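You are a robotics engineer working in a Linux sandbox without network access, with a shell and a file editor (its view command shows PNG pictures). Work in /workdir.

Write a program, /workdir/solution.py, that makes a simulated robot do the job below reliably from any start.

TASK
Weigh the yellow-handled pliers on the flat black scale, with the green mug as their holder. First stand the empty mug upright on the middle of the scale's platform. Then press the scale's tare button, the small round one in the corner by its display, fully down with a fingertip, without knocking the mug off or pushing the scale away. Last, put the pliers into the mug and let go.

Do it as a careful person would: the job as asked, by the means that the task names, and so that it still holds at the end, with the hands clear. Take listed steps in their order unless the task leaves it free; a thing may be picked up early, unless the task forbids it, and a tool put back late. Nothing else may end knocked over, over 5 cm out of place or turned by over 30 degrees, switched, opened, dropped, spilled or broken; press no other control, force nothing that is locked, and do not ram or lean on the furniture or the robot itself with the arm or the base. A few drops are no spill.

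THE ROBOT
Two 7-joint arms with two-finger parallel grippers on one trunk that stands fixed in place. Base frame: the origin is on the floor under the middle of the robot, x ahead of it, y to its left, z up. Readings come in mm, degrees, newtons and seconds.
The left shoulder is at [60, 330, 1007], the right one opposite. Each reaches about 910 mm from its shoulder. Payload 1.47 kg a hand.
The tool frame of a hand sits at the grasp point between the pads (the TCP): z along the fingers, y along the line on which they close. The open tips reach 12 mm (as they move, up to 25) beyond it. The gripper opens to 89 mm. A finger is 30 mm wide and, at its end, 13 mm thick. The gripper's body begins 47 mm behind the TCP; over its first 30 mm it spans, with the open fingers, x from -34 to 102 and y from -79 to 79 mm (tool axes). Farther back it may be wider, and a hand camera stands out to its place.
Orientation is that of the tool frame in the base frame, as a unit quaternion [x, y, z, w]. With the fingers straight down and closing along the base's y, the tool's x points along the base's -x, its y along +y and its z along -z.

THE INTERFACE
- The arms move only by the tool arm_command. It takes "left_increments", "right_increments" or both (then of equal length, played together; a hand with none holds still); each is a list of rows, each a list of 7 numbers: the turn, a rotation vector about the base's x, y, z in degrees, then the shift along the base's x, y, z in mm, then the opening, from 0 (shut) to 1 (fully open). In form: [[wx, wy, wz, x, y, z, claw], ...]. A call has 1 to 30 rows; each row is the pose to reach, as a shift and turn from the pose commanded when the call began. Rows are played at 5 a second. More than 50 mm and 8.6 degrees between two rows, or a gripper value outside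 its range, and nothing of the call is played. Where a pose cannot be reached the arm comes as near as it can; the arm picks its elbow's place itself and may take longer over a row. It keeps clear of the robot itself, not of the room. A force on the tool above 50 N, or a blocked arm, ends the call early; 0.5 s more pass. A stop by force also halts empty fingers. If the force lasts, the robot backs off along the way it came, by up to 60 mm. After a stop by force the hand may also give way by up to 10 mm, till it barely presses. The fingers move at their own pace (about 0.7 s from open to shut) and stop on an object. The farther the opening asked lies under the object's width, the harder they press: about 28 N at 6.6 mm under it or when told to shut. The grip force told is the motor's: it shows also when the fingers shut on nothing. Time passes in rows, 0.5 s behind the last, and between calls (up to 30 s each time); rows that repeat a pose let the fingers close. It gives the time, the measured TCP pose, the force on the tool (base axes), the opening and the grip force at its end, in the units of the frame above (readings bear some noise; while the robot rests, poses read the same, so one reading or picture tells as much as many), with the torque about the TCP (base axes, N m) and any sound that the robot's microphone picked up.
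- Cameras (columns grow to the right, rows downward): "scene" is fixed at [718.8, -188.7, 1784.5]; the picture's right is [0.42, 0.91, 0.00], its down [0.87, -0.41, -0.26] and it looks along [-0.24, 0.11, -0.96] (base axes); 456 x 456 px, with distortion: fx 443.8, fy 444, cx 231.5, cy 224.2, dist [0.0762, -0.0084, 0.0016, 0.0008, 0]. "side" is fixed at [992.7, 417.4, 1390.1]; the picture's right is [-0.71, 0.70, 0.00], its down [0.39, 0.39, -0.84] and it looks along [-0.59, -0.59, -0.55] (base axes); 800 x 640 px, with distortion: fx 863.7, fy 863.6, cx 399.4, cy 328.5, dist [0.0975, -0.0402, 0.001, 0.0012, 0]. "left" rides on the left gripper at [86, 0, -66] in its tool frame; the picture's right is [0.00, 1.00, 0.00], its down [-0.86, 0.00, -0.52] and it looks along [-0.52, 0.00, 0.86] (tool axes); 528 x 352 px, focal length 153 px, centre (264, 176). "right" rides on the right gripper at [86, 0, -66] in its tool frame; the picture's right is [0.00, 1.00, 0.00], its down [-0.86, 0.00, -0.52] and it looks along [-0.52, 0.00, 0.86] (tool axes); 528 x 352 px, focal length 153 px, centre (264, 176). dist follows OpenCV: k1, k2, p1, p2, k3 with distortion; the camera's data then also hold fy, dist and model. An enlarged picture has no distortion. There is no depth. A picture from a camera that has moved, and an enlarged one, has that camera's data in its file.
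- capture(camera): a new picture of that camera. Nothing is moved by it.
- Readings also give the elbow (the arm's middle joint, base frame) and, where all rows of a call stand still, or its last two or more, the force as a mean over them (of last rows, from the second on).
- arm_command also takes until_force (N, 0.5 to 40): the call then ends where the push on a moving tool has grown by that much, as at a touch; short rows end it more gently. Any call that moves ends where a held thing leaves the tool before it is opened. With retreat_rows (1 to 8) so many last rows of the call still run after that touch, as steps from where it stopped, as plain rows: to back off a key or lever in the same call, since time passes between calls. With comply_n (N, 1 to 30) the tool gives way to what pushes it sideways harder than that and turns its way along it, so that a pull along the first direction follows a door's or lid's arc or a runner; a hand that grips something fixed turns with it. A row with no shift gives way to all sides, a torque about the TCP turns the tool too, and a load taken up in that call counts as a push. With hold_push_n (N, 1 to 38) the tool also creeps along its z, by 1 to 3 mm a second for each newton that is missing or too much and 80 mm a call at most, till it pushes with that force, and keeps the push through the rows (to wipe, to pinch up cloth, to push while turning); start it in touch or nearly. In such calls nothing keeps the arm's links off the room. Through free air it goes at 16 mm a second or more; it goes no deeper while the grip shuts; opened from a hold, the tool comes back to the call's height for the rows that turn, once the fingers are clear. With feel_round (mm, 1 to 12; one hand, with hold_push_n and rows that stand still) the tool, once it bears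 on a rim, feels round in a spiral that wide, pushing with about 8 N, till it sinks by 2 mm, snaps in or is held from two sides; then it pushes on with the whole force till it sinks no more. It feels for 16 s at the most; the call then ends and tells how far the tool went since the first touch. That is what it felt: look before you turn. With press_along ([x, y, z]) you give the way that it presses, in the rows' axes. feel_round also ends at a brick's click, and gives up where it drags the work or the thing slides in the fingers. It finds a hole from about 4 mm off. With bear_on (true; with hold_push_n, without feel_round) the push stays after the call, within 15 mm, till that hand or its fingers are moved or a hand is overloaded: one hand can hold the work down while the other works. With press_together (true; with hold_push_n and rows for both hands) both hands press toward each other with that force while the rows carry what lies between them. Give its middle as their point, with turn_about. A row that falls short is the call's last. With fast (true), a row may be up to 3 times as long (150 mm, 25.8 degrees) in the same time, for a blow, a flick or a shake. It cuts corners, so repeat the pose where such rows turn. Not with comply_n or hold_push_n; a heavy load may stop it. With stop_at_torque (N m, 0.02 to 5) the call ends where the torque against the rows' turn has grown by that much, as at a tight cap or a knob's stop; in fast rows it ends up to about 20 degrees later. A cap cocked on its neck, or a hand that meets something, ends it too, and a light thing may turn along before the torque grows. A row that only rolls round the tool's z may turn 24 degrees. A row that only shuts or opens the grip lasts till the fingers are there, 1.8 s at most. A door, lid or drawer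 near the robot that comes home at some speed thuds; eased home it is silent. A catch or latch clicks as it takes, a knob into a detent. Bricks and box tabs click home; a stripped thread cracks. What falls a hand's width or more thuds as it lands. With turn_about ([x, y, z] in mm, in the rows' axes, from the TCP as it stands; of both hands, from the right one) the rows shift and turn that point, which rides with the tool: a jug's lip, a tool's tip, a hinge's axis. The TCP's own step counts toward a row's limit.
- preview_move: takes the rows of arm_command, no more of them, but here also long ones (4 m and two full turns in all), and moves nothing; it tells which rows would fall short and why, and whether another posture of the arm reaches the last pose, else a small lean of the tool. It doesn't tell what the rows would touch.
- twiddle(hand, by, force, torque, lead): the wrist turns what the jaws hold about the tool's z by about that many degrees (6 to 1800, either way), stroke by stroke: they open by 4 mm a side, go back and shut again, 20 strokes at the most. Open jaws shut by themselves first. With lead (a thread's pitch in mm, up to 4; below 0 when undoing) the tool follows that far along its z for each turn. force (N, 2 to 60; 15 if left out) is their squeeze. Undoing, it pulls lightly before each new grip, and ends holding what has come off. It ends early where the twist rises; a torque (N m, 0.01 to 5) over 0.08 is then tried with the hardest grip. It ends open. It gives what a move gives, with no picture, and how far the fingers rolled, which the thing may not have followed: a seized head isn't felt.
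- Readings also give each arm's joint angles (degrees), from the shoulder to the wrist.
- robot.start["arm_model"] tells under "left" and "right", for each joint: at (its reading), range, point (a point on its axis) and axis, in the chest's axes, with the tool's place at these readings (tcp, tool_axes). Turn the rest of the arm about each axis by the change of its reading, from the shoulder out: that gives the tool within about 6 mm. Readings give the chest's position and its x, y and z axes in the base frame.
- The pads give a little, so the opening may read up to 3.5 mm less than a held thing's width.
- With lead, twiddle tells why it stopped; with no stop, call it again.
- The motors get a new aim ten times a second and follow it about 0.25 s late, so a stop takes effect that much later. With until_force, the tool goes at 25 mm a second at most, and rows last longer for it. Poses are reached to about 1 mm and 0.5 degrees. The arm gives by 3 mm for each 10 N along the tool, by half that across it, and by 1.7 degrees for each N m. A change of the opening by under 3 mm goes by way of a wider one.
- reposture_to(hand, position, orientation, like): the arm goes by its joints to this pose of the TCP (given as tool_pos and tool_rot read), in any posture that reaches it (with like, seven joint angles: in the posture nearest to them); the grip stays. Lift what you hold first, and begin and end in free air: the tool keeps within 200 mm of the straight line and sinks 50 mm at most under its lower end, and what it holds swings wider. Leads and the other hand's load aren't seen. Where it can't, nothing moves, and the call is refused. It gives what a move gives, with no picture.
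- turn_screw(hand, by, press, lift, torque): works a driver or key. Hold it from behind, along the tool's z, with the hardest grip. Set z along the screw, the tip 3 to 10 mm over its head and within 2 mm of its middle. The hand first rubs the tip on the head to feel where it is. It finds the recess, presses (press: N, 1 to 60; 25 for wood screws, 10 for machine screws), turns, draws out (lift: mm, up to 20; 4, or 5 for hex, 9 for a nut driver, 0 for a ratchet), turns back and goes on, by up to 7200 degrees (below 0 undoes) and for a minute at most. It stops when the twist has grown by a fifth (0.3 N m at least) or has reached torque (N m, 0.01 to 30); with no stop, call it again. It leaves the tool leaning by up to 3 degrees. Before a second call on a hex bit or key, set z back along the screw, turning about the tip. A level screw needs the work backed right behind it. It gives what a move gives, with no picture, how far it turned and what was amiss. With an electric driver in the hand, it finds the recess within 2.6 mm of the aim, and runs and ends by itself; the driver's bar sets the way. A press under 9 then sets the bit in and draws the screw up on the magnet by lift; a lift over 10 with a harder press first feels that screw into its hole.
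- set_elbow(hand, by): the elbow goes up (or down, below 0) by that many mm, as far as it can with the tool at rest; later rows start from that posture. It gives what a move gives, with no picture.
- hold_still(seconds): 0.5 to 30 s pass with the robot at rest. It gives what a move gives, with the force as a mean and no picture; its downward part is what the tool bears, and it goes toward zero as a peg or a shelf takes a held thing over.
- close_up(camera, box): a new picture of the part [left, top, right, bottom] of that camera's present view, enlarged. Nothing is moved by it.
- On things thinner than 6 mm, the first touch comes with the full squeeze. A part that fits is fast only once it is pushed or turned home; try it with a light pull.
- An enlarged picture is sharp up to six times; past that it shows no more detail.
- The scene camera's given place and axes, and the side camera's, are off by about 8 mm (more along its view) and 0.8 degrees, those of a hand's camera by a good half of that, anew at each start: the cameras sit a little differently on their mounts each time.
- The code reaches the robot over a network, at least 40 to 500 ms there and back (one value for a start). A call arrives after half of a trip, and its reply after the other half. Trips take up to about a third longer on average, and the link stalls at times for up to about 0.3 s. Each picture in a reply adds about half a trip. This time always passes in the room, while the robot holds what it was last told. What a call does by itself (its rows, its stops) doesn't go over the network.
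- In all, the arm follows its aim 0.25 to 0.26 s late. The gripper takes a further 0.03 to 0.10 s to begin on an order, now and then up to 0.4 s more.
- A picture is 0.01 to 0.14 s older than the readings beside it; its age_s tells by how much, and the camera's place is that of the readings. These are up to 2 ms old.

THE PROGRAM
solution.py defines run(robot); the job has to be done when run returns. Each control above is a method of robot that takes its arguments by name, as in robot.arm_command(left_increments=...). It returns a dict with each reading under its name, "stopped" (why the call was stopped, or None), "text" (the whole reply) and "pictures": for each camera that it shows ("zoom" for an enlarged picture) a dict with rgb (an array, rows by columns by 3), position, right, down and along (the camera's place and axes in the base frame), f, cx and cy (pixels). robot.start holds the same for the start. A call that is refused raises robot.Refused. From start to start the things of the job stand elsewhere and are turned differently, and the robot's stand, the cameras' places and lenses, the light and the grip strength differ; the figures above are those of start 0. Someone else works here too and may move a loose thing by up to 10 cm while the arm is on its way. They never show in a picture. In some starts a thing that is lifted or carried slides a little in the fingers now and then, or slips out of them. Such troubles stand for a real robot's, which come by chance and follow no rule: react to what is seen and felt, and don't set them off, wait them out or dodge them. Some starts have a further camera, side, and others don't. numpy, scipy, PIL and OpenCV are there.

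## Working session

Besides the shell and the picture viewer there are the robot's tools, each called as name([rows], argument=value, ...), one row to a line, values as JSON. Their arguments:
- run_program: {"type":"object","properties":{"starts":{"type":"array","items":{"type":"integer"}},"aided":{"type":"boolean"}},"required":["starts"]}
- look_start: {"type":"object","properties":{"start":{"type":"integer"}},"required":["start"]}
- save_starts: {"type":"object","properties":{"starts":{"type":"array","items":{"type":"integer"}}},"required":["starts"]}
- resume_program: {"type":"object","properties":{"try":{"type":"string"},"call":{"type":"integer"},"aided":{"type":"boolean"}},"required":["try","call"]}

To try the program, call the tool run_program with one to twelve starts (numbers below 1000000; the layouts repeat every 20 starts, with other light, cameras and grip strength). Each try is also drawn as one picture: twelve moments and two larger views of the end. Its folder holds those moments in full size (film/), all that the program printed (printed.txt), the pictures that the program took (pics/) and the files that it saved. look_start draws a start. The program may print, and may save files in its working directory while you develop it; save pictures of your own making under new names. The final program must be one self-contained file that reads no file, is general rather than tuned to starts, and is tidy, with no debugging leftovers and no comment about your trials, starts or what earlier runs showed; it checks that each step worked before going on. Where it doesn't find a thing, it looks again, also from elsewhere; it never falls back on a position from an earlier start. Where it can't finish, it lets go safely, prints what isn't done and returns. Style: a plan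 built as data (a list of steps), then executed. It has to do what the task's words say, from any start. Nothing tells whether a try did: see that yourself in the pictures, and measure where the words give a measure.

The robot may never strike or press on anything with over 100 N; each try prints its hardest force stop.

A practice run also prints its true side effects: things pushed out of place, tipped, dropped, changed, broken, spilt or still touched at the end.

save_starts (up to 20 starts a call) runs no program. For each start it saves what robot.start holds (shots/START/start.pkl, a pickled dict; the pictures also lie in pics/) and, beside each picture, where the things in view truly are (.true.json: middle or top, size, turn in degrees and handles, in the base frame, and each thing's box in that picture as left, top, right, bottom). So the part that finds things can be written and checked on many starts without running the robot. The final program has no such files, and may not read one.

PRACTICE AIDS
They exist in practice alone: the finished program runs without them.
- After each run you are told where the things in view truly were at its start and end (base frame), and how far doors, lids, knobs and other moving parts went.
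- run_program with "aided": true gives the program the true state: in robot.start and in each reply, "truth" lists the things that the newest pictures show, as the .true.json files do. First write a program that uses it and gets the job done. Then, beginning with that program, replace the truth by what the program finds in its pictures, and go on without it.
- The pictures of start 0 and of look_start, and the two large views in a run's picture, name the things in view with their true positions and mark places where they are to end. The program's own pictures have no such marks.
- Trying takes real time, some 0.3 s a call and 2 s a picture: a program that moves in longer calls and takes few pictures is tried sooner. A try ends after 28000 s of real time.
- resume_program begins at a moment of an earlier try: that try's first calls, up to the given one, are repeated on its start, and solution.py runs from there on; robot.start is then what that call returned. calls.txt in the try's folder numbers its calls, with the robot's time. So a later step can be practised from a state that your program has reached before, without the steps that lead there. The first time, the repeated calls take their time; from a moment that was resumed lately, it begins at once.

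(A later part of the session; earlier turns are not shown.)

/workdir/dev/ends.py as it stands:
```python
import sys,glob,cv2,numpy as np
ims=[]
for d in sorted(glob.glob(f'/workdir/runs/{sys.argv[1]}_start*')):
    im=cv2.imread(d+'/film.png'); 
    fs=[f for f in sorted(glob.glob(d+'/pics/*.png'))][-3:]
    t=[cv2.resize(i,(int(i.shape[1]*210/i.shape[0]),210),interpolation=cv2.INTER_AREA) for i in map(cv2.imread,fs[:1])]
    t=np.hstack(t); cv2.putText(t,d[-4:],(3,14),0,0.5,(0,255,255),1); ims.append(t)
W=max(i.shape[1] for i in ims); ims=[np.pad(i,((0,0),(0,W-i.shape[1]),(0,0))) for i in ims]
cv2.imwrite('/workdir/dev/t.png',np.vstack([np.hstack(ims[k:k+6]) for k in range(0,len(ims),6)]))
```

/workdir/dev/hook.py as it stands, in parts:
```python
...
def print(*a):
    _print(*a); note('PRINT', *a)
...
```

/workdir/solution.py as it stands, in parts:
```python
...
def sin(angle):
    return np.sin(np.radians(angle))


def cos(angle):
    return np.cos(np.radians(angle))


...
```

View /workdir/dev/t.png

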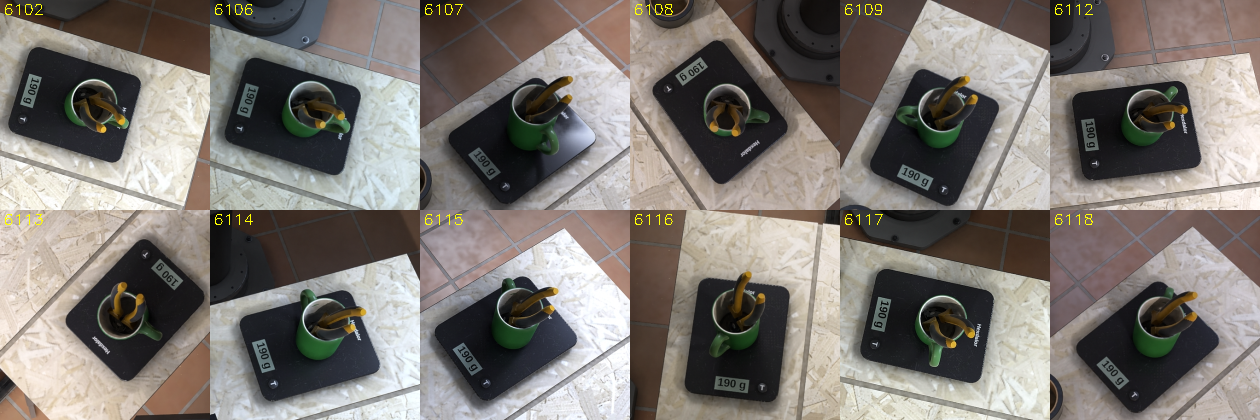

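run_program(starts=[7200,7201,7203,7204,7205,7210,7211,7219,7226,7234])

```text
start 7200: the program ran to its end; ended at 173 s after 128 calls; force stops 0; side effects: none; picture: runs/035_start7200/film.png
truly, at the start (base frame, mm): mug middle [767.0, 13.0, 847.0], turned -127.0 degrees; kitchen scale pan top [580.0, 68.0, 818.0], turned 0.0 degrees; kitchen scale tare button middle [635.0, -36.0, 819.0], slid to -0.0 (shut 0.0, open 2.0); pliers middle [553.0, -356.0, 808.0], turned 172.0 degrees; duct tape roll middle [532.0, -174.0, 825.0], turned -52.0 degrees; kitchen scale middle [580.0, 50.0, 809.0], turned 0.0 degrees; pliers handle middle [546.0, -331.0, 809.0], turned to 0.0 degrees (shut 0.0, open 28.0)
truly, at the end (base frame, mm): mug middle [572.0, 53.0, 865.0], turned -115.0 degrees; kitchen scale pan top [580.0, 68.0, 818.0], turned 0.0 degrees; kitchen scale tare button middle [635.0, -36.0, 819.0], slid to -0.0 (shut 0.0, open 2.0); pliers middle [580.0, 81.0, 900.0], turned 39.0 degrees; roller wheel middle [558.0, -439.0, 816.0], turned to -0.2 degrees (shut 0.0, open 360.0); seam roller middle [519.0, -501.0, 812.0], turned -122.0 degrees; pliers handle middle [599.0, 65.0, 908.0], turned to 0.7 degrees (shut 0.0, open 28.0); tape release button middle [596.0, -582.0, 817.0], slid to -0.0 (shut 0.0, open 3.0); duct tape roll middle [532.0, -174.0, 825.0], turned -52.0 degrees; tape measure middle [573.0, -609.0, 817.0], turned -21.0 degrees; tape strip middle [699.0, -460.0, 800.0], turned -86.0 degrees; kitchen scale middle [580.0, 50.0, 809.0], turned 0.0 degrees; pencil middle [325.0, -655.0, 804.0], turned -98.0 degrees; measuring tape middle [657.0, -669.0, 817.0], slid to 50.0 (shut 0.0, open 50.0)
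truly, parts that move: kitchen scale tare button slides from 0 (shut) to 2 (open) mm: -0 at the start, -0 to 2 on the way, -0 at the end; pliers handle turns from 0 (shut) to 28 (open) degrees: 0 at the start, 0 to 0.7 on the way, 0.7 at the end; roller wheel turns from 0 (shut) to 360 (open) degrees: -0.2 at the start, -0.2 to -0.2 on the way, -0.2 at the end; tape release button slides from 0 (shut) to 3 (open) mm: -0 at the start, -0 to -0 on the way, -0 at the end; measuring tape slides from 0 (shut) to 50 (open) mm: 50 at the start, 44 to 50 on the way, 50 at the end
Done.

start 7201: the program ran to its end; ended at 180 s after 128 calls; force stops 0; side effects: none; picture: runs/035_start7201/film.png
truly, at the start (base frame, mm): mug middle [769.0, 66.0, 847.0], turned 42.0 degrees; kitchen scale pan top [580.0, 118.0, 818.0], turned 0.0 degrees; kitchen scale tare button middle [635.0, 14.0, 819.0], slid to -0.0 (shut 0.0, open 2.0); pliers middle [598.0, -275.0, 808.0], turned 29.0 degrees; duct tape roll middle [532.0, -124.0, 825.0], turned -52.0 degrees
truly, at the end (base frame, mm): mug middle [590.0, 133.0, 865.0], turned 54.0 degrees; kitchen scale pan top [580.0, 118.0, 818.0], turned 0.0 degrees; kitchen scale tare button middle [635.0, 14.0, 819.0], slid to -0.0 (shut 0.0, open 2.0); pliers middle [580.0, 131.0, 899.0], turned 40.0 degrees; roller wheel middle [558.0, -389.0, 816.0], turned to -0.2 degrees (shut 0.0, open 360.0); seam roller middle [519.0, -451.0, 812.0], turned -122.0 degrees; pliers handle middle [599.0, 115.0, 909.0], turned to 0.6 degrees (shut 0.0, open 28.0); tape release button middle [596.0, -532.0, 817.0], slid to -0.0 (shut 0.0, open 3.0); duct tape roll middle [532.0, -124.0, 825.0], turned -52.0 degrees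; tape measure middle [573.0, -559.0, 817.0], turned -21.0 degrees; tape strip middle [699.0, -410.0, 800.0], turned -86.0 degrees; measuring tape middle [610.0, -601.0, 817.0], slid to 44.0 (shut 0.0, open 50.0); kitchen scale middle [580.0, 100.0, 809.0], turned 0.0 degrees; pencil middle [325.0, -605.0, 804.0], turned -98.0 degrees; measuring tape middle [657.0, -619.0, 817.0], slid to 50.0 (shut 0.0, open 50.0)
truly, parts that move: kitchen scale tare button slides from 0 (shut) to 2 (open) mm: -0 at the start, -0 to 2 on the way, -0 at the end; pliers handle turns from 0 (shut) to 28 (open) degrees: 0 at the start, 0 to 0.6 on the way, 0.6 at the end; roller wheel turns from 0 (shut) to 360 (open) degrees: -0.2 at the start, -0.2 to -0.2 on the way, -0.2 at the end; tape release button slides from 0 (shut) to 3 (open) mm: -0 at the start, -0 to -0 on the way, -0 at the end; measuring tape slides from 0 (shut) to 50 (open) mm: 44 at the start, 44 to 50 on the way, 50 at the end
Done.

start 7203: the program ran to its end; ended at 219 s after 158 calls; force stops 0; side effects: none; picture: runs/035_start7203/film.png
truly, at the start (base frame, mm): mug middle [752.0, 16.0, 847.0], turned 1.0 degrees; kitchen scale pan top [580.0, 118.0, 818.0], turned 0.0 degrees; kitchen scale tare button middle [635.0, 14.0, 819.0], slid to -0.0 (shut 0.0, open 2.0); pliers middle [557.0, -267.0, 808.0], turned 146.0 degrees; kitchen scale middle [580.0, 100.0, 809.0], turned 0.0 degrees; duct tape roll middle [532.0, -124.0, 825.0], turned -52.0 degrees; pliers handle middle [562.0, -242.0, 809.0], turned to 0.0 degrees (shut 0.0, open 28.0)
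truly, at the end (base frame, mm): mug middle [599.0, 118.0, 865.0], turned 4.0 degrees; kitchen scale pan top [580.0, 118.0, 818.0], turned 0.0 degrees; kitchen scale tare button middle [635.0, 14.0, 819.0], slid to -0.0 (shut 0.0, open 2.0); pliers middle [582.0, 129.0, 899.0], turned 40.0 degrees; roller wheel middle [558.0, -389.0, 816.0], turned to -0.2 degrees (shut 0.0, open 360.0); seam roller middle [519.0, -451.0, 812.0], turned -122.0 degrees; pliers handle middle [601.0, 113.0, 909.0], turned to 0.0 degrees (shut 0.0, open 28.0); tape release button middle [596.0, -532.0, 817.0], slid to -0.0 (shut 0.0, open 3.0); tape measure middle [573.0, -559.0, 817.0], turned -21.0 degrees; duct tape roll middle [532.0, -124.0, 825.0], turned -52.0 degrees; tape strip middle [699.0, -410.0, 800.0], turned -86.0 degrees; measuring tape middle [610.0, -601.0, 817.0], slid to 44.0 (shut 0.0, open 50.0); kitchen scale middle [580.0, 100.0, 809.0], turned 0.0 degrees; pencil middle [325.0, -605.0, 804.0], turned -98.0 degrees; measuring tape middle [657.0, -619.0, 817.0], slid to 50.0 (shut 0.0, open 50.0)
truly, parts that move: kitchen scale tare button slides from 0 (shut) to 2 (open) mm: -0 at the start, -0 to 2 on the way, -0 at the end; pliers handle turns from 0 (shut) to 28 (open) degrees: 0 at the start, 0 to 0 on the way, 0 at the end; roller wheel turns from 0 (shut) to 360 (open) degrees: -0.2 at the start, -0.2 to -0.2 on the way, -0.2 at the end; tape release button slides from 0 (shut) to 3 (open) mm: -0 at the start, -0 to -0 on the way, -0 at the end; measuring tape slides from 0 (shut) to 50 (open) mm: 44 at the start, 44 to 50 on the way, 50 at the end
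stand the mug on the middle of the platform: the hand doesn't hold the mug
Done.

start 7204: the program ran to its end; ended at 206 s after 149 calls; force stops 0; side effects: none; picture: runs/035_start7204/film.png
truly, at the start (base frame, mm): mug middle [773.0, 78.0, 847.0], turned -41.0 degrees; kitchen scale pan top [580.0, 168.0, 818.0], turned 0.0 degrees; kitchen scale tare button middle [635.0, 64.0, 819.0], slid to -0.0 (shut 0.0, open 2.0); pliers middle [580.0, -223.0, 808.0], turned -121.0 degrees; duct tape roll middle [532.0, -74.0, 825.0], turned -52.0 degrees; pliers handle middle [554.0, -220.0, 809.0], turned to 0.0 degrees (shut 0.0, open 28.0); kitchen scale middle [580.0, 150.0, 809.0], turned 0.0 degrees; roller wheel middle [558.0, -339.0, 816.0], turned to -0.2 degrees (shut 0.0, open 360.0)
truly, at the end (base frame, mm): mug middle [598.0, 164.0, 865.0], turned -7.0 degrees; kitchen scale pan top [580.0, 168.0, 818.0], turned 0.0 degrees; kitchen scale tare button middle [635.0, 64.0, 819.0], slid to -0.0 (shut 0.0, open 2.0); pliers middle [579.0, 179.0, 900.0], turned 41.0 degrees; roller wheel middle [558.0, -339.0, 816.0], turned to -0.2 degrees (shut 0.0, open 360.0); seam roller middle [519.0, -401.0, 812.0], turned -122.0 degrees; pliers handle middle [600.0, 162.0, 908.0], turned to 2.3 degrees (shut 0.0, open 28.0); tape release button middle [596.0, -482.0, 817.0], slid to -0.0 (shut 0.0, open 3.0); tape measure middle [573.0, -509.0, 817.0], turned -21.0 degrees; measuring tape middle [610.0, -551.0, 817.0], slid to 44.0 (shut 0.0, open 50.0); tape strip middle [699.0, -360.0, 800.0], turned -86.0 degrees; kitchen scale middle [580.0, 150.0, 809.0], turned 0.0 degrees; pencil middle [325.0, -555.0, 804.0], turned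 -98.0 degrees; duct tape roll middle [532.0, -74.0, 825.0], turned -52.0 degrees; measuring tape middle [657.0, -569.0, 817.0], slid to 50.0 (shut 0.0, open 50.0); eraser middle [375.0, -630.0, 806.0], turned -65.0 degrees
truly, parts that move: kitchen scale tare button slides from 0 (shut) to 2 (open) mm: -0 at the start, -0 to 2 on the way, -0 at the end; pliers handle turns from 0 (shut) to 28 (open) degrees: 0 at the start, 0 to 2.3 on the way, 2.3 at the end; roller wheel turns from 0 (shut) to 360 (open) degrees: -0.2 at the start, -0.2 to -0.2 on the way, -0.2 at the end; tape release button slides from 0 (shut) to 3 (open) mm: -0 at the start, -0 to -0 on the way, -0 at the end; measuring tape slides from 0 (shut) to 50 (open) mm: 44 at the start, 44 to 50 on the way, 50 at the end
stand the mug on the middle of the platform: the mug can't be seen at the expected place
Done.

start 7205: the program ran to its end; ended at 254 s after 190 calls; force stops 0; side effects: none; picture: runs/035_start7205/film.png
truly, at the start (base frame, mm): mug middle [775.0, 5.0, 847.0], turned 82.0 degrees; kitchen scale pan top [580.0, 68.0, 818.0], turned 0.0 degrees; kitchen scale tare button middle [635.0, -36.0, 819.0], slid to -0.0 (shut 0.0, open 2.0); pliers middle [579.0, -295.0, 808.0], turned 2.0 degrees; duct tape roll middle [532.0, -174.0, 825.0], turned -52.0 degrees; kitchen scale middle [580.0, 50.0, 809.0], turned 0.0 degrees
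truly, at the end (base frame, mm): mug middle [584.0, 84.0, 865.0], turned 74.0 degrees; kitchen scale pan top [580.0, 68.0, 818.0], turned 0.0 degrees; kitchen scale tare button middle [635.0, -36.0, 819.0], slid to -0.0 (shut 0.0, open 2.0); pliers middle [580.0, 79.0, 899.0], turned 41.0 degrees; roller wheel middle [558.0, -439.0, 816.0], turned to -0.2 degrees (shut 0.0, open 360.0); seam roller middle [519.0, -501.0, 812.0], turned -122.0 degrees; duct tape roll middle [532.0, -174.0, 825.0], turned -52.0 degrees; pliers handle middle [599.0, 63.0, 909.0], turned to -0.0 degrees (shut 0.0, open 28.0); tape release button middle [596.0, -582.0, 817.0], slid to -0.0 (shut 0.0, open 3.0); tape measure middle [573.0, -609.0, 817.0], turned -21.0 degrees; tape strip middle [699.0, -460.0, 800.0], turned -86.0 degrees; measuring tape middle [610.0, -651.0, 817.0], slid to 44.0 (shut 0.0, open 50.0); kitchen scale middle [580.0, 50.0, 809.0], turned 0.0 degrees; tape strip middle [705.0, -168.0, 800.0], turned -87.0 degrees; pencil middle [325.0, -655.0, 804.0], turned -98.0 degrees
truly, parts that move: kitchen scale tare button slides from 0 (shut) to 2 (open) mm: -0 at the start, -0 to 2 on the way, -0 at the end; pliers handle turns from 0 (shut) to 28 (open) degrees: 0 at the start, 0 to 0 on the way, -0 at the end; roller wheel turns from 0 (shut) to 360 (open) degrees: -0.2 at the start, -0.2 to -0.2 on the way, -0.2 at the end; tape release button slides from 0 (shut) to 3 (open) mm: -0 at the start, -0 to -0 on the way, -0 at the end; measuring tape slides from 0 (shut) to 50 (open) mm: 44 at the start, 44 to 50 on the way, 44 at the end
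put the pliers into the mug: the right arm stopped: stopped in row 11 (right hand): the held thing left the tool; the commanded pose is now the measured one
put the pliers into the mug: the right arm stopped: stopped in row 11 (right hand): the held thing left the tool; the commanded pose is now the measured one
Done.

start 7210: the program ran to its end; ended at 169 s after 130 calls; force stops 0; side effects: none; picture: runs/035_start7210/film.png
truly, at the start (base frame, mm): mug middle [754.0, -14.0, 847.0], turned -83.0 degrees; kitchen scale pan top [580.0, 118.0, 818.0], turned 0.0 degrees; kitchen scale tare button middle [635.0, 14.0, 819.0], slid to -0.0 (shut 0.0, open 2.0); pliers middle [519.0, -270.0, 808.0], turned 173.0 degrees; kitchen scale middle [580.0, 100.0, 809.0], turned 0.0 degrees; duct tape roll middle [532.0, -124.0, 825.0], turned -52.0 degrees; pliers handle middle [512.0, -245.0, 809.0], turned to 0.0 degrees (shut 0.0, open 28.0)
truly, at the end (base frame, mm): mug middle [570.0, 102.0, 865.0], turned -115.0 degrees; kitchen scale pan top [580.0, 118.0, 818.0], turned 0.0 degrees; kitchen scale tare button middle [635.0, 14.0, 819.0], slid to -0.0 (shut 0.0, open 2.0); pliers middle [579.0, 130.0, 899.0], turned 41.0 degrees; roller wheel middle [558.0, -389.0, 816.0], turned to -0.2 degrees (shut 0.0, open 360.0); seam roller middle [519.0, -451.0, 812.0], turned -122.0 degrees; pliers handle middle [598.0, 115.0, 908.0], turned to 0.1 degrees (shut 0.0, open 28.0); tape release button middle [596.0, -532.0, 817.0], slid to -0.0 (shut 0.0, open 3.0); tape measure middle [573.0, -559.0, 817.0], turned -21.0 degrees; tape strip middle [699.0, -410.0, 800.0], turned -86.0 degrees; kitchen scale middle [580.0, 100.0, 809.0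], turned 0.0 degrees; pencil middle [325.0, -605.0, 804.0], turned -98.0 degrees; duct tape roll middle [532.0, -124.0, 825.0], turned -52.0 degrees; measuring tape middle [657.0, -619.0, 817.0], slid to 50.0 (shut 0.0, open 50.0); paint brush middle [260.0, -630.0, 808.0], turned 94.0 degrees; measuring tape middle [704.0, -637.0, 817.0], slid to 50.0 (shut 0.0, open 50.0)
truly, parts that move: kitchen scale tare button slides from 0 (shut) to 2 (open) mm: -0 at the start, -0 to 2 on the way, -0 at the end; pliers handle turns from 0 (shut) to 28 (open) degrees: 0 at the start, 0 to 0.1 on the way, 0.1 at the end; roller wheel turns from 0 (shut) to 360 (open) degrees: -0.2 at the start, -0.2 to -0.2 on the way, -0.2 at the end; tape release button slides from 0 (shut) to 3 (open) mm: -0 at the start, -0 to -0 on the way, -0 at the end; measuring tape slides from 0 (shut) to 50 (open) mm: 50 at the start, 44 to 50 on the way, 50 at the end
Done.

start 7211: the program ran to its end; ended at 182 s after 128 calls; force stops 0; side effects: none; picture: runs/035_start7211/film.png
truly, at the start (base frame, mm): mug middle [771.0, 73.0, 847.0], turned 15.0 degrees; kitchen scale pan top [580.0, 118.0, 818.0], turned 0.0 degrees; kitchen scale tare button middle [635.0, 14.0, 819.0], slid to -0.0 (shut 0.0, open 2.0); pliers middle [662.0, -266.0, 808.0], turned -87.0 degrees; duct tape roll middle [532.0, -124.0, 825.0], turned -52.0 degrees; kitchen scale middle [580.0, 100.0, 809.0], turned 0.0 degrees
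truly, at the end (base frame, mm): mug middle [595.0, 120.0, 865.0], turned 13.0 degrees; kitchen scale pan top [580.0, 118.0, 818.0], turned 0.0 degrees; kitchen scale tare button middle [635.0, 14.0, 819.0], slid to -0.0 (shut 0.0, open 2.0); pliers middle [578.0, 128.0, 899.0], turned 42.0 degrees; roller wheel middle [558.0, -389.0, 816.0], turned to -0.2 degrees (shut 0.0, open 360.0); seam roller middle [519.0, -451.0, 812.0], turned -122.0 degrees; pliers handle middle [598.0, 113.0, 909.0], turned to 0.8 degrees (shut 0.0, open 28.0); tape release button middle [596.0, -532.0, 817.0], slid to -0.0 (shut 0.0, open 3.0); tape measure middle [573.0, -559.0, 817.0], turned -21.0 degrees; duct tape roll middle [532.0, -124.0, 825.0], turned -52.0 degrees; tape strip middle [699.0, -410.0, 800.0], turned -86.0 degrees; measuring tape middle [610.0, -601.0, 817.0], slid to 44.0 (shut 0.0, open 50.0); kitchen scale middle [580.0, 100.0, 809.0], turned 0.0 degrees; pencil middle [325.0, -605.0, 804.0], turned -98.0 degrees; measuring tape middle [657.0, -619.0, 817.0], slid to 50.0 (shut 0.0, open 50.0)
truly, parts that move: kitchen scale tare button slides from 0 (shut) to 2 (open) mm: -0 at the start, -0 to 2 on the way, -0 at the end; pliers handle turns from 0 (shut) to 28 (open) degrees: 0 at the start, 0 to 0.8 on the way, 0.8 at the end; roller wheel turns from 0 (shut) to 360 (open) degrees: -0.2 at the start, -0.2 to -0.2 on the way, -0.2 at the end; tape release button slides from 0 (shut) to 3 (open) mm: -0 at the start, -0 to -0 on the way, -0 at the end; measuring tape slides from 0 (shut) to 50 (open) mm: 44 at the start, 44 to 50 on the way, 50 at the end
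Done.

start 7219: the program ran to its end; ended at 169 s after 128 calls; force stops 0; side effects: none; picture: runs/035_start7219/film.png
truly, at the start (base frame, mm): mug middle [752.0, -19.0, 847.0], turned -163.0 degrees; kitchen scale pan top [580.0, 118.0, 818.0], turned 0.0 degrees; kitchen scale tare button middle [635.0, 14.0, 819.0], slid to -0.0 (shut 0.0, open 2.0); pliers middle [612.0, -249.0, 808.0], turned 169.0 degrees; duct tape roll middle [532.0, -124.0, 825.0], turned -52.0 degrees; kitchen scale middle [580.0, 100.0, 809.0], turned 0.0 degrees; pliers handle middle [607.0, -223.0, 809.0], turned to 0.0 degrees (shut 0.0, open 28.0); roller wheel middle [558.0, -389.0, 816.0], turned to -0.2 degrees (shut 0.0, open 360.0)
truly, at the end (base frame, mm): mug middle [566.0, 105.0, 865.0], turned -142.0 degrees; kitchen scale pan top [580.0, 118.0, 818.0], turned 0.0 degrees; kitchen scale tare button middle [635.0, 14.0, 819.0], slid to -0.0 (shut 0.0, open 2.0); pliers middle [579.0, 129.0, 899.0], turned 43.0 degrees; roller wheel middle [558.0, -389.0, 816.0], turned to -0.2 degrees (shut 0.0, open 360.0); seam roller middle [519.0, -451.0, 812.0], turned -122.0 degrees; pliers handle middle [599.0, 115.0, 908.0], turned to -0.0 degrees (shut 0.0, open 28.0); tape release button middle [596.0, -532.0, 817.0], slid to -0.0 (shut 0.0, open 3.0); tape measure middle [573.0, -559.0, 817.0], turned -21.0 degrees; duct tape roll middle [532.0, -124.0, 825.0], turned -52.0 degrees; tape strip middle [699.0, -410.0, 800.0], turned -86.0 degrees; kitchen scale middle [580.0, 100.0, 809.0], turned 0.0 degrees; pencil middle [325.0, -605.0, 804.0], turned -98.0 degrees; measuring tape middle [657.0, -619.0, 817.0], slid to 50.0 (shut 0.0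, open 50.0)
truly, parts that move: kitchen scale tare button slides from 0 (shut) to 2 (open) mm: -0 at the start, -0 to 2 on the way, -0 at the end; pliers handle turns from 0 (shut) to 28 (open) degrees: 0 at the start, 0 to 0 on the way, -0 at the end; roller wheel turns from 0 (shut) to 360 (open) degrees: -0.2 at the start, -0.2 to -0.2 on the way, -0.2 at the end; tape release button slides from 0 (shut) to 3 (open) mm: -0 at the start, -0 to -0 on the way, -0 at the end; measuring tape slides from 0 (shut) to 50 (open) mm: 50 at the start, 44 to 50 on the way, 50 at the end
Done.

start 7226: the program ran to its end; ended at 180 s after 138 calls; force stops 0; side effects: none; picture: runs/035_start7226/film.png
truly, at the start (base frame, mm): mug middle [882.0, 44.0, 847.0], turned 69.0 degrees; kitchen scale pan top [580.0, 168.0, 818.0], turned 0.0 degrees; kitchen scale tare button middle [635.0, 64.0, 819.0], slid to -0.0 (shut 0.0, open 2.0); pliers middle [530.0, -240.0, 808.0], turned -37.0 degrees; kitchen scale middle [580.0, 150.0, 809.0], turned 0.0 degrees; duct tape roll middle [532.0, -74.0, 825.0], turned -52.0 degrees; pliers handle middle [524.0, -265.0, 809.0], turned to 0.0 degrees (shut 0.0, open 28.0); roller wheel middle [558.0, -339.0, 816.0], turned to -0.2 degrees (shut 0.0, open 360.0)
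truly, at the end (base frame, mm): mug middle [586.0, 186.0, 865.0], turned 69.0 degrees; kitchen scale pan top [580.0, 168.0, 818.0], turned 0.0 degrees; kitchen scale tare button middle [635.0, 64.0, 819.0], slid to -0.0 (shut 0.0, open 2.0); pliers middle [582.0, 186.0, 904.0], turned 52.0 degrees; roller wheel middle [558.0, -339.0, 816.0], turned to -0.2 degrees (shut 0.0, open 360.0); seam roller middle [519.0, -401.0, 812.0], turned -122.0 degrees; pliers handle middle [603.0, 168.0, 913.0], turned to 3.8 degrees (shut 0.0, open 28.0); tape release button middle [596.0, -482.0, 817.0], slid to -0.0 (shut 0.0, open 3.0); tape measure middle [573.0, -509.0, 817.0], turned -21.0 degrees; tape strip middle [699.0, -360.0, 800.0], turned -86.0 degrees; measuring tape middle [610.0, -551.0, 817.0], slid to 44.0 (shut 0.0, open 50.0); duct tape roll middle [532.0, -74.0, 825.0], turned -52.0 degrees; pencil middle [325.0, -555.0, 804.0], turned -98.0 degrees; kitchen scale middle [580.0, 150.0, 809.0], turned 0.0 degrees; measuring tape middle [657.0, -569.0, 817.0], slid to 50.0 (shut 0.0, open 50.0); eraser middle [375.0, -630.0, 806.0], turned -65.0 degrees
truly, parts that move: kitchen scale tare button slides from 0 (shut) to 2 (open) mm: -0 at the start, -0 to 2 on the way, -0 at the end; pliers handle turns from 0 (shut) to 28 (open) degrees: 0 at the start, 0 to 3.8 on the way, 3.8 at the end; roller wheel turns from 0 (shut) to 360 (open) degrees: -0.2 at the start, -0.2 to -0.2 on the way, -0.2 at the end; tape release button slides from 0 (shut) to 3 (open) mm: -0 at the start, -0 to -0 on the way, -0 at the end; measuring tape slides from 0 (shut) to 50 (open) mm: 44 at the start, 44 to 50 on the way, 50 at the end
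Done.

start 7234: the program ran to its end; ended at 209 s after 134 calls; force stops 0; side effects: none; picture: runs/035_start7234/film.png
truly, at the start (base frame, mm): mug middle [868.0, -53.0, 847.0], turned -177.0 degrees; kitchen scale pan top [580.0, 68.0, 818.0], turned 0.0 degrees; kitchen scale tare button middle [635.0, -36.0, 819.0], slid to -0.0 (shut 0.0, open 2.0); pliers middle [581.0, -313.0, 808.0], turned -165.0 degrees; duct tape roll middle [532.0, -174.0, 825.0], turned -52.0 degrees; kitchen scale middle [580.0, 50.0, 809.0], turned 0.0 degrees; pliers handle middle [565.0, -293.0, 809.0], turned to 0.0 degrees (shut 0.0, open 28.0)
truly, at the end (base frame, mm): mug middle [566.0, 63.0, 865.0], turned -169.0 degrees; kitchen scale pan top [580.0, 68.0, 818.0], turned 0.0 degrees; kitchen scale tare button middle [635.0, -36.0, 819.0], slid to -0.0 (shut 0.0, open 2.0); pliers middle [587.0, 78.0, 899.0], turned 32.0 degrees; roller wheel middle [558.0, -439.0, 816.0], turned to -0.2 degrees (shut 0.0, open 360.0); seam roller middle [519.0, -501.0, 812.0], turned -122.0 degrees; pliers handle middle [603.0, 60.0, 908.0], turned to 0.2 degrees (shut 0.0, open 28.0); tape release button middle [596.0, -582.0, 817.0], slid to -0.0 (shut 0.0, open 3.0); duct tape roll middle [532.0, -174.0, 825.0], turned -52.0 degrees; tape measure middle [573.0, -609.0, 817.0], turned -21.0 degrees; tape strip middle [699.0, -460.0, 800.0], turned -86.0 degrees; kitchen scale middle [580.0, 50.0, 809.0], turned 0.0 degrees; pencil middle [325.0, -655.0, 804.0], turned -98.0 degrees; measuring tape middle [657.0, -669.0, 817.0], slid to 50.0 (shut 0.0, open 50.0)
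truly, parts that move: kitchen scale tare button slides from 0 (shut) to 2 (open) mm: -0 at the start, -0 to 2 on the way, -0 at the end; pliers handle turns from 0 (shut) to 28 (open) degrees: 0 at the start, 0 to 0.2 on the way, 0.2 at the end; roller wheel turns from 0 (shut) to 360 (open) degrees: -0.2 at the start, -0.2 to -0.2 on the way, -0.2 at the end; tape release button slides from 0 (shut) to 3 (open) mm: -0 at the start, -0 to -0 on the way, -0 at the end; measuring tape slides from 0 (shut) to 50 (open) mm: 50 at the start, 44 to 50 on the way, 50 at the end
Done.
```

```bash
cd /workdir; sed -i 's/k:k+6\]) for k in range(0,len(ims),6)/k:k+5]) for k in range(0,len(ims),5)/' dev/ends.py; python3 dev/ends.py 035; python3 - <<'EOF'
import numpy as np
R=[(572,53,-115,580,68),(590,133,54,580,118),(599,118,4,580,118),(598,164,-7,580,168),(584,84,74,580,68),(570,102,-115,580,118),(595,120,13,580,118),(566,105,-142,580,118),(586,186,69,580,168),(566,63,-169,580,68)]
print([round(float(np.hypot(x-18.7*np.cos(np.radians(a))-px,y-18.7*np.sin(np.radians(a))-py)),1) for x,y,a,px,py in R])
EOF
md5sum solution.py runs/035_start7234/solution.py runs/034_start6102/solution.py; cat runs/03[45]_*/printed.txt | cut -c1-110 | sort | uniq -c; grep -n -E "#" solution.py | grep -v -- "-----" | cut -c1-130
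```

```text
[2.0, 1.0, 1.3, 1.8, 2.3, 2.3, 3.9, 1.7, 0.9, 4.6]
6b83faf7a8660e9472d69227fa7a7085  solution.py
6b83faf7a8660e9472d69227fa7a7085  runs/035_start7234/solution.py
6b83faf7a8660e9472d69227fa7a7085  runs/034_start6102/solution.py
     22 Done.
      2 put the pliers into the mug: the pliers can't be seen at the expected place
      3 put the pliers into the mug: the right arm stopped: stopped in row 11 (right hand): the held thing left the to
      1 put the pliers into the mug: the right arm stopped: stopped in row 9 (right hand): the held thing left the too
      2 stand the mug on the middle of the platform: the hand doesn't hold the mug
      3 stand the mug on the middle of the platform: the mug can't be seen at the expected place
190:#
191:# A shape gives its edges as an eye (in the thing's own frame) sees them: rows of point, direction and
192:# channel. Looking from the eye along an edge's direction, the channel is higher on the left.
193:# It lies within `size` of its `middle` and counts as seen when a share of `enough` of its edges shows.
194:# It rests on its `feet`, or on one of them where it `leans` on something (by these angles about its x and y).
514:#
515:# A pose is [x, y, z, yaw, pitch]. The fingers close along a level line, the hand's camera stands out
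516:# toward `yaw`, and `pitch` leans the fingers that way from straight down.
```

View /workdir/dev/t.png

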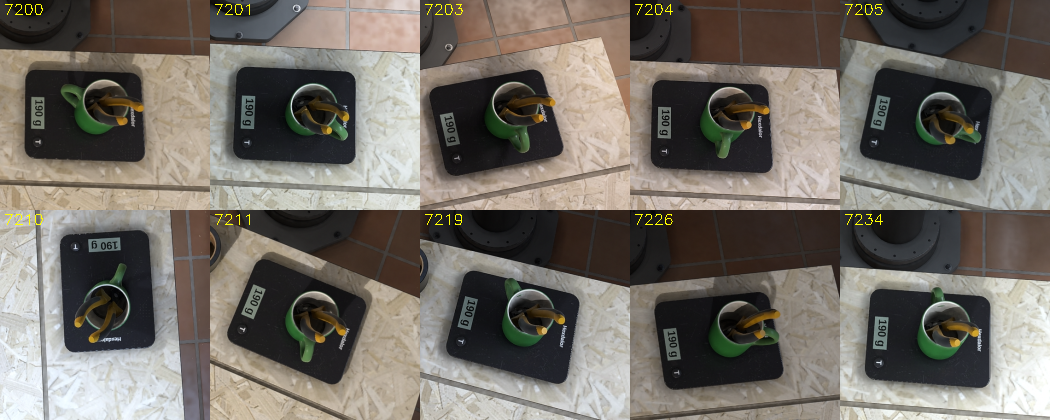

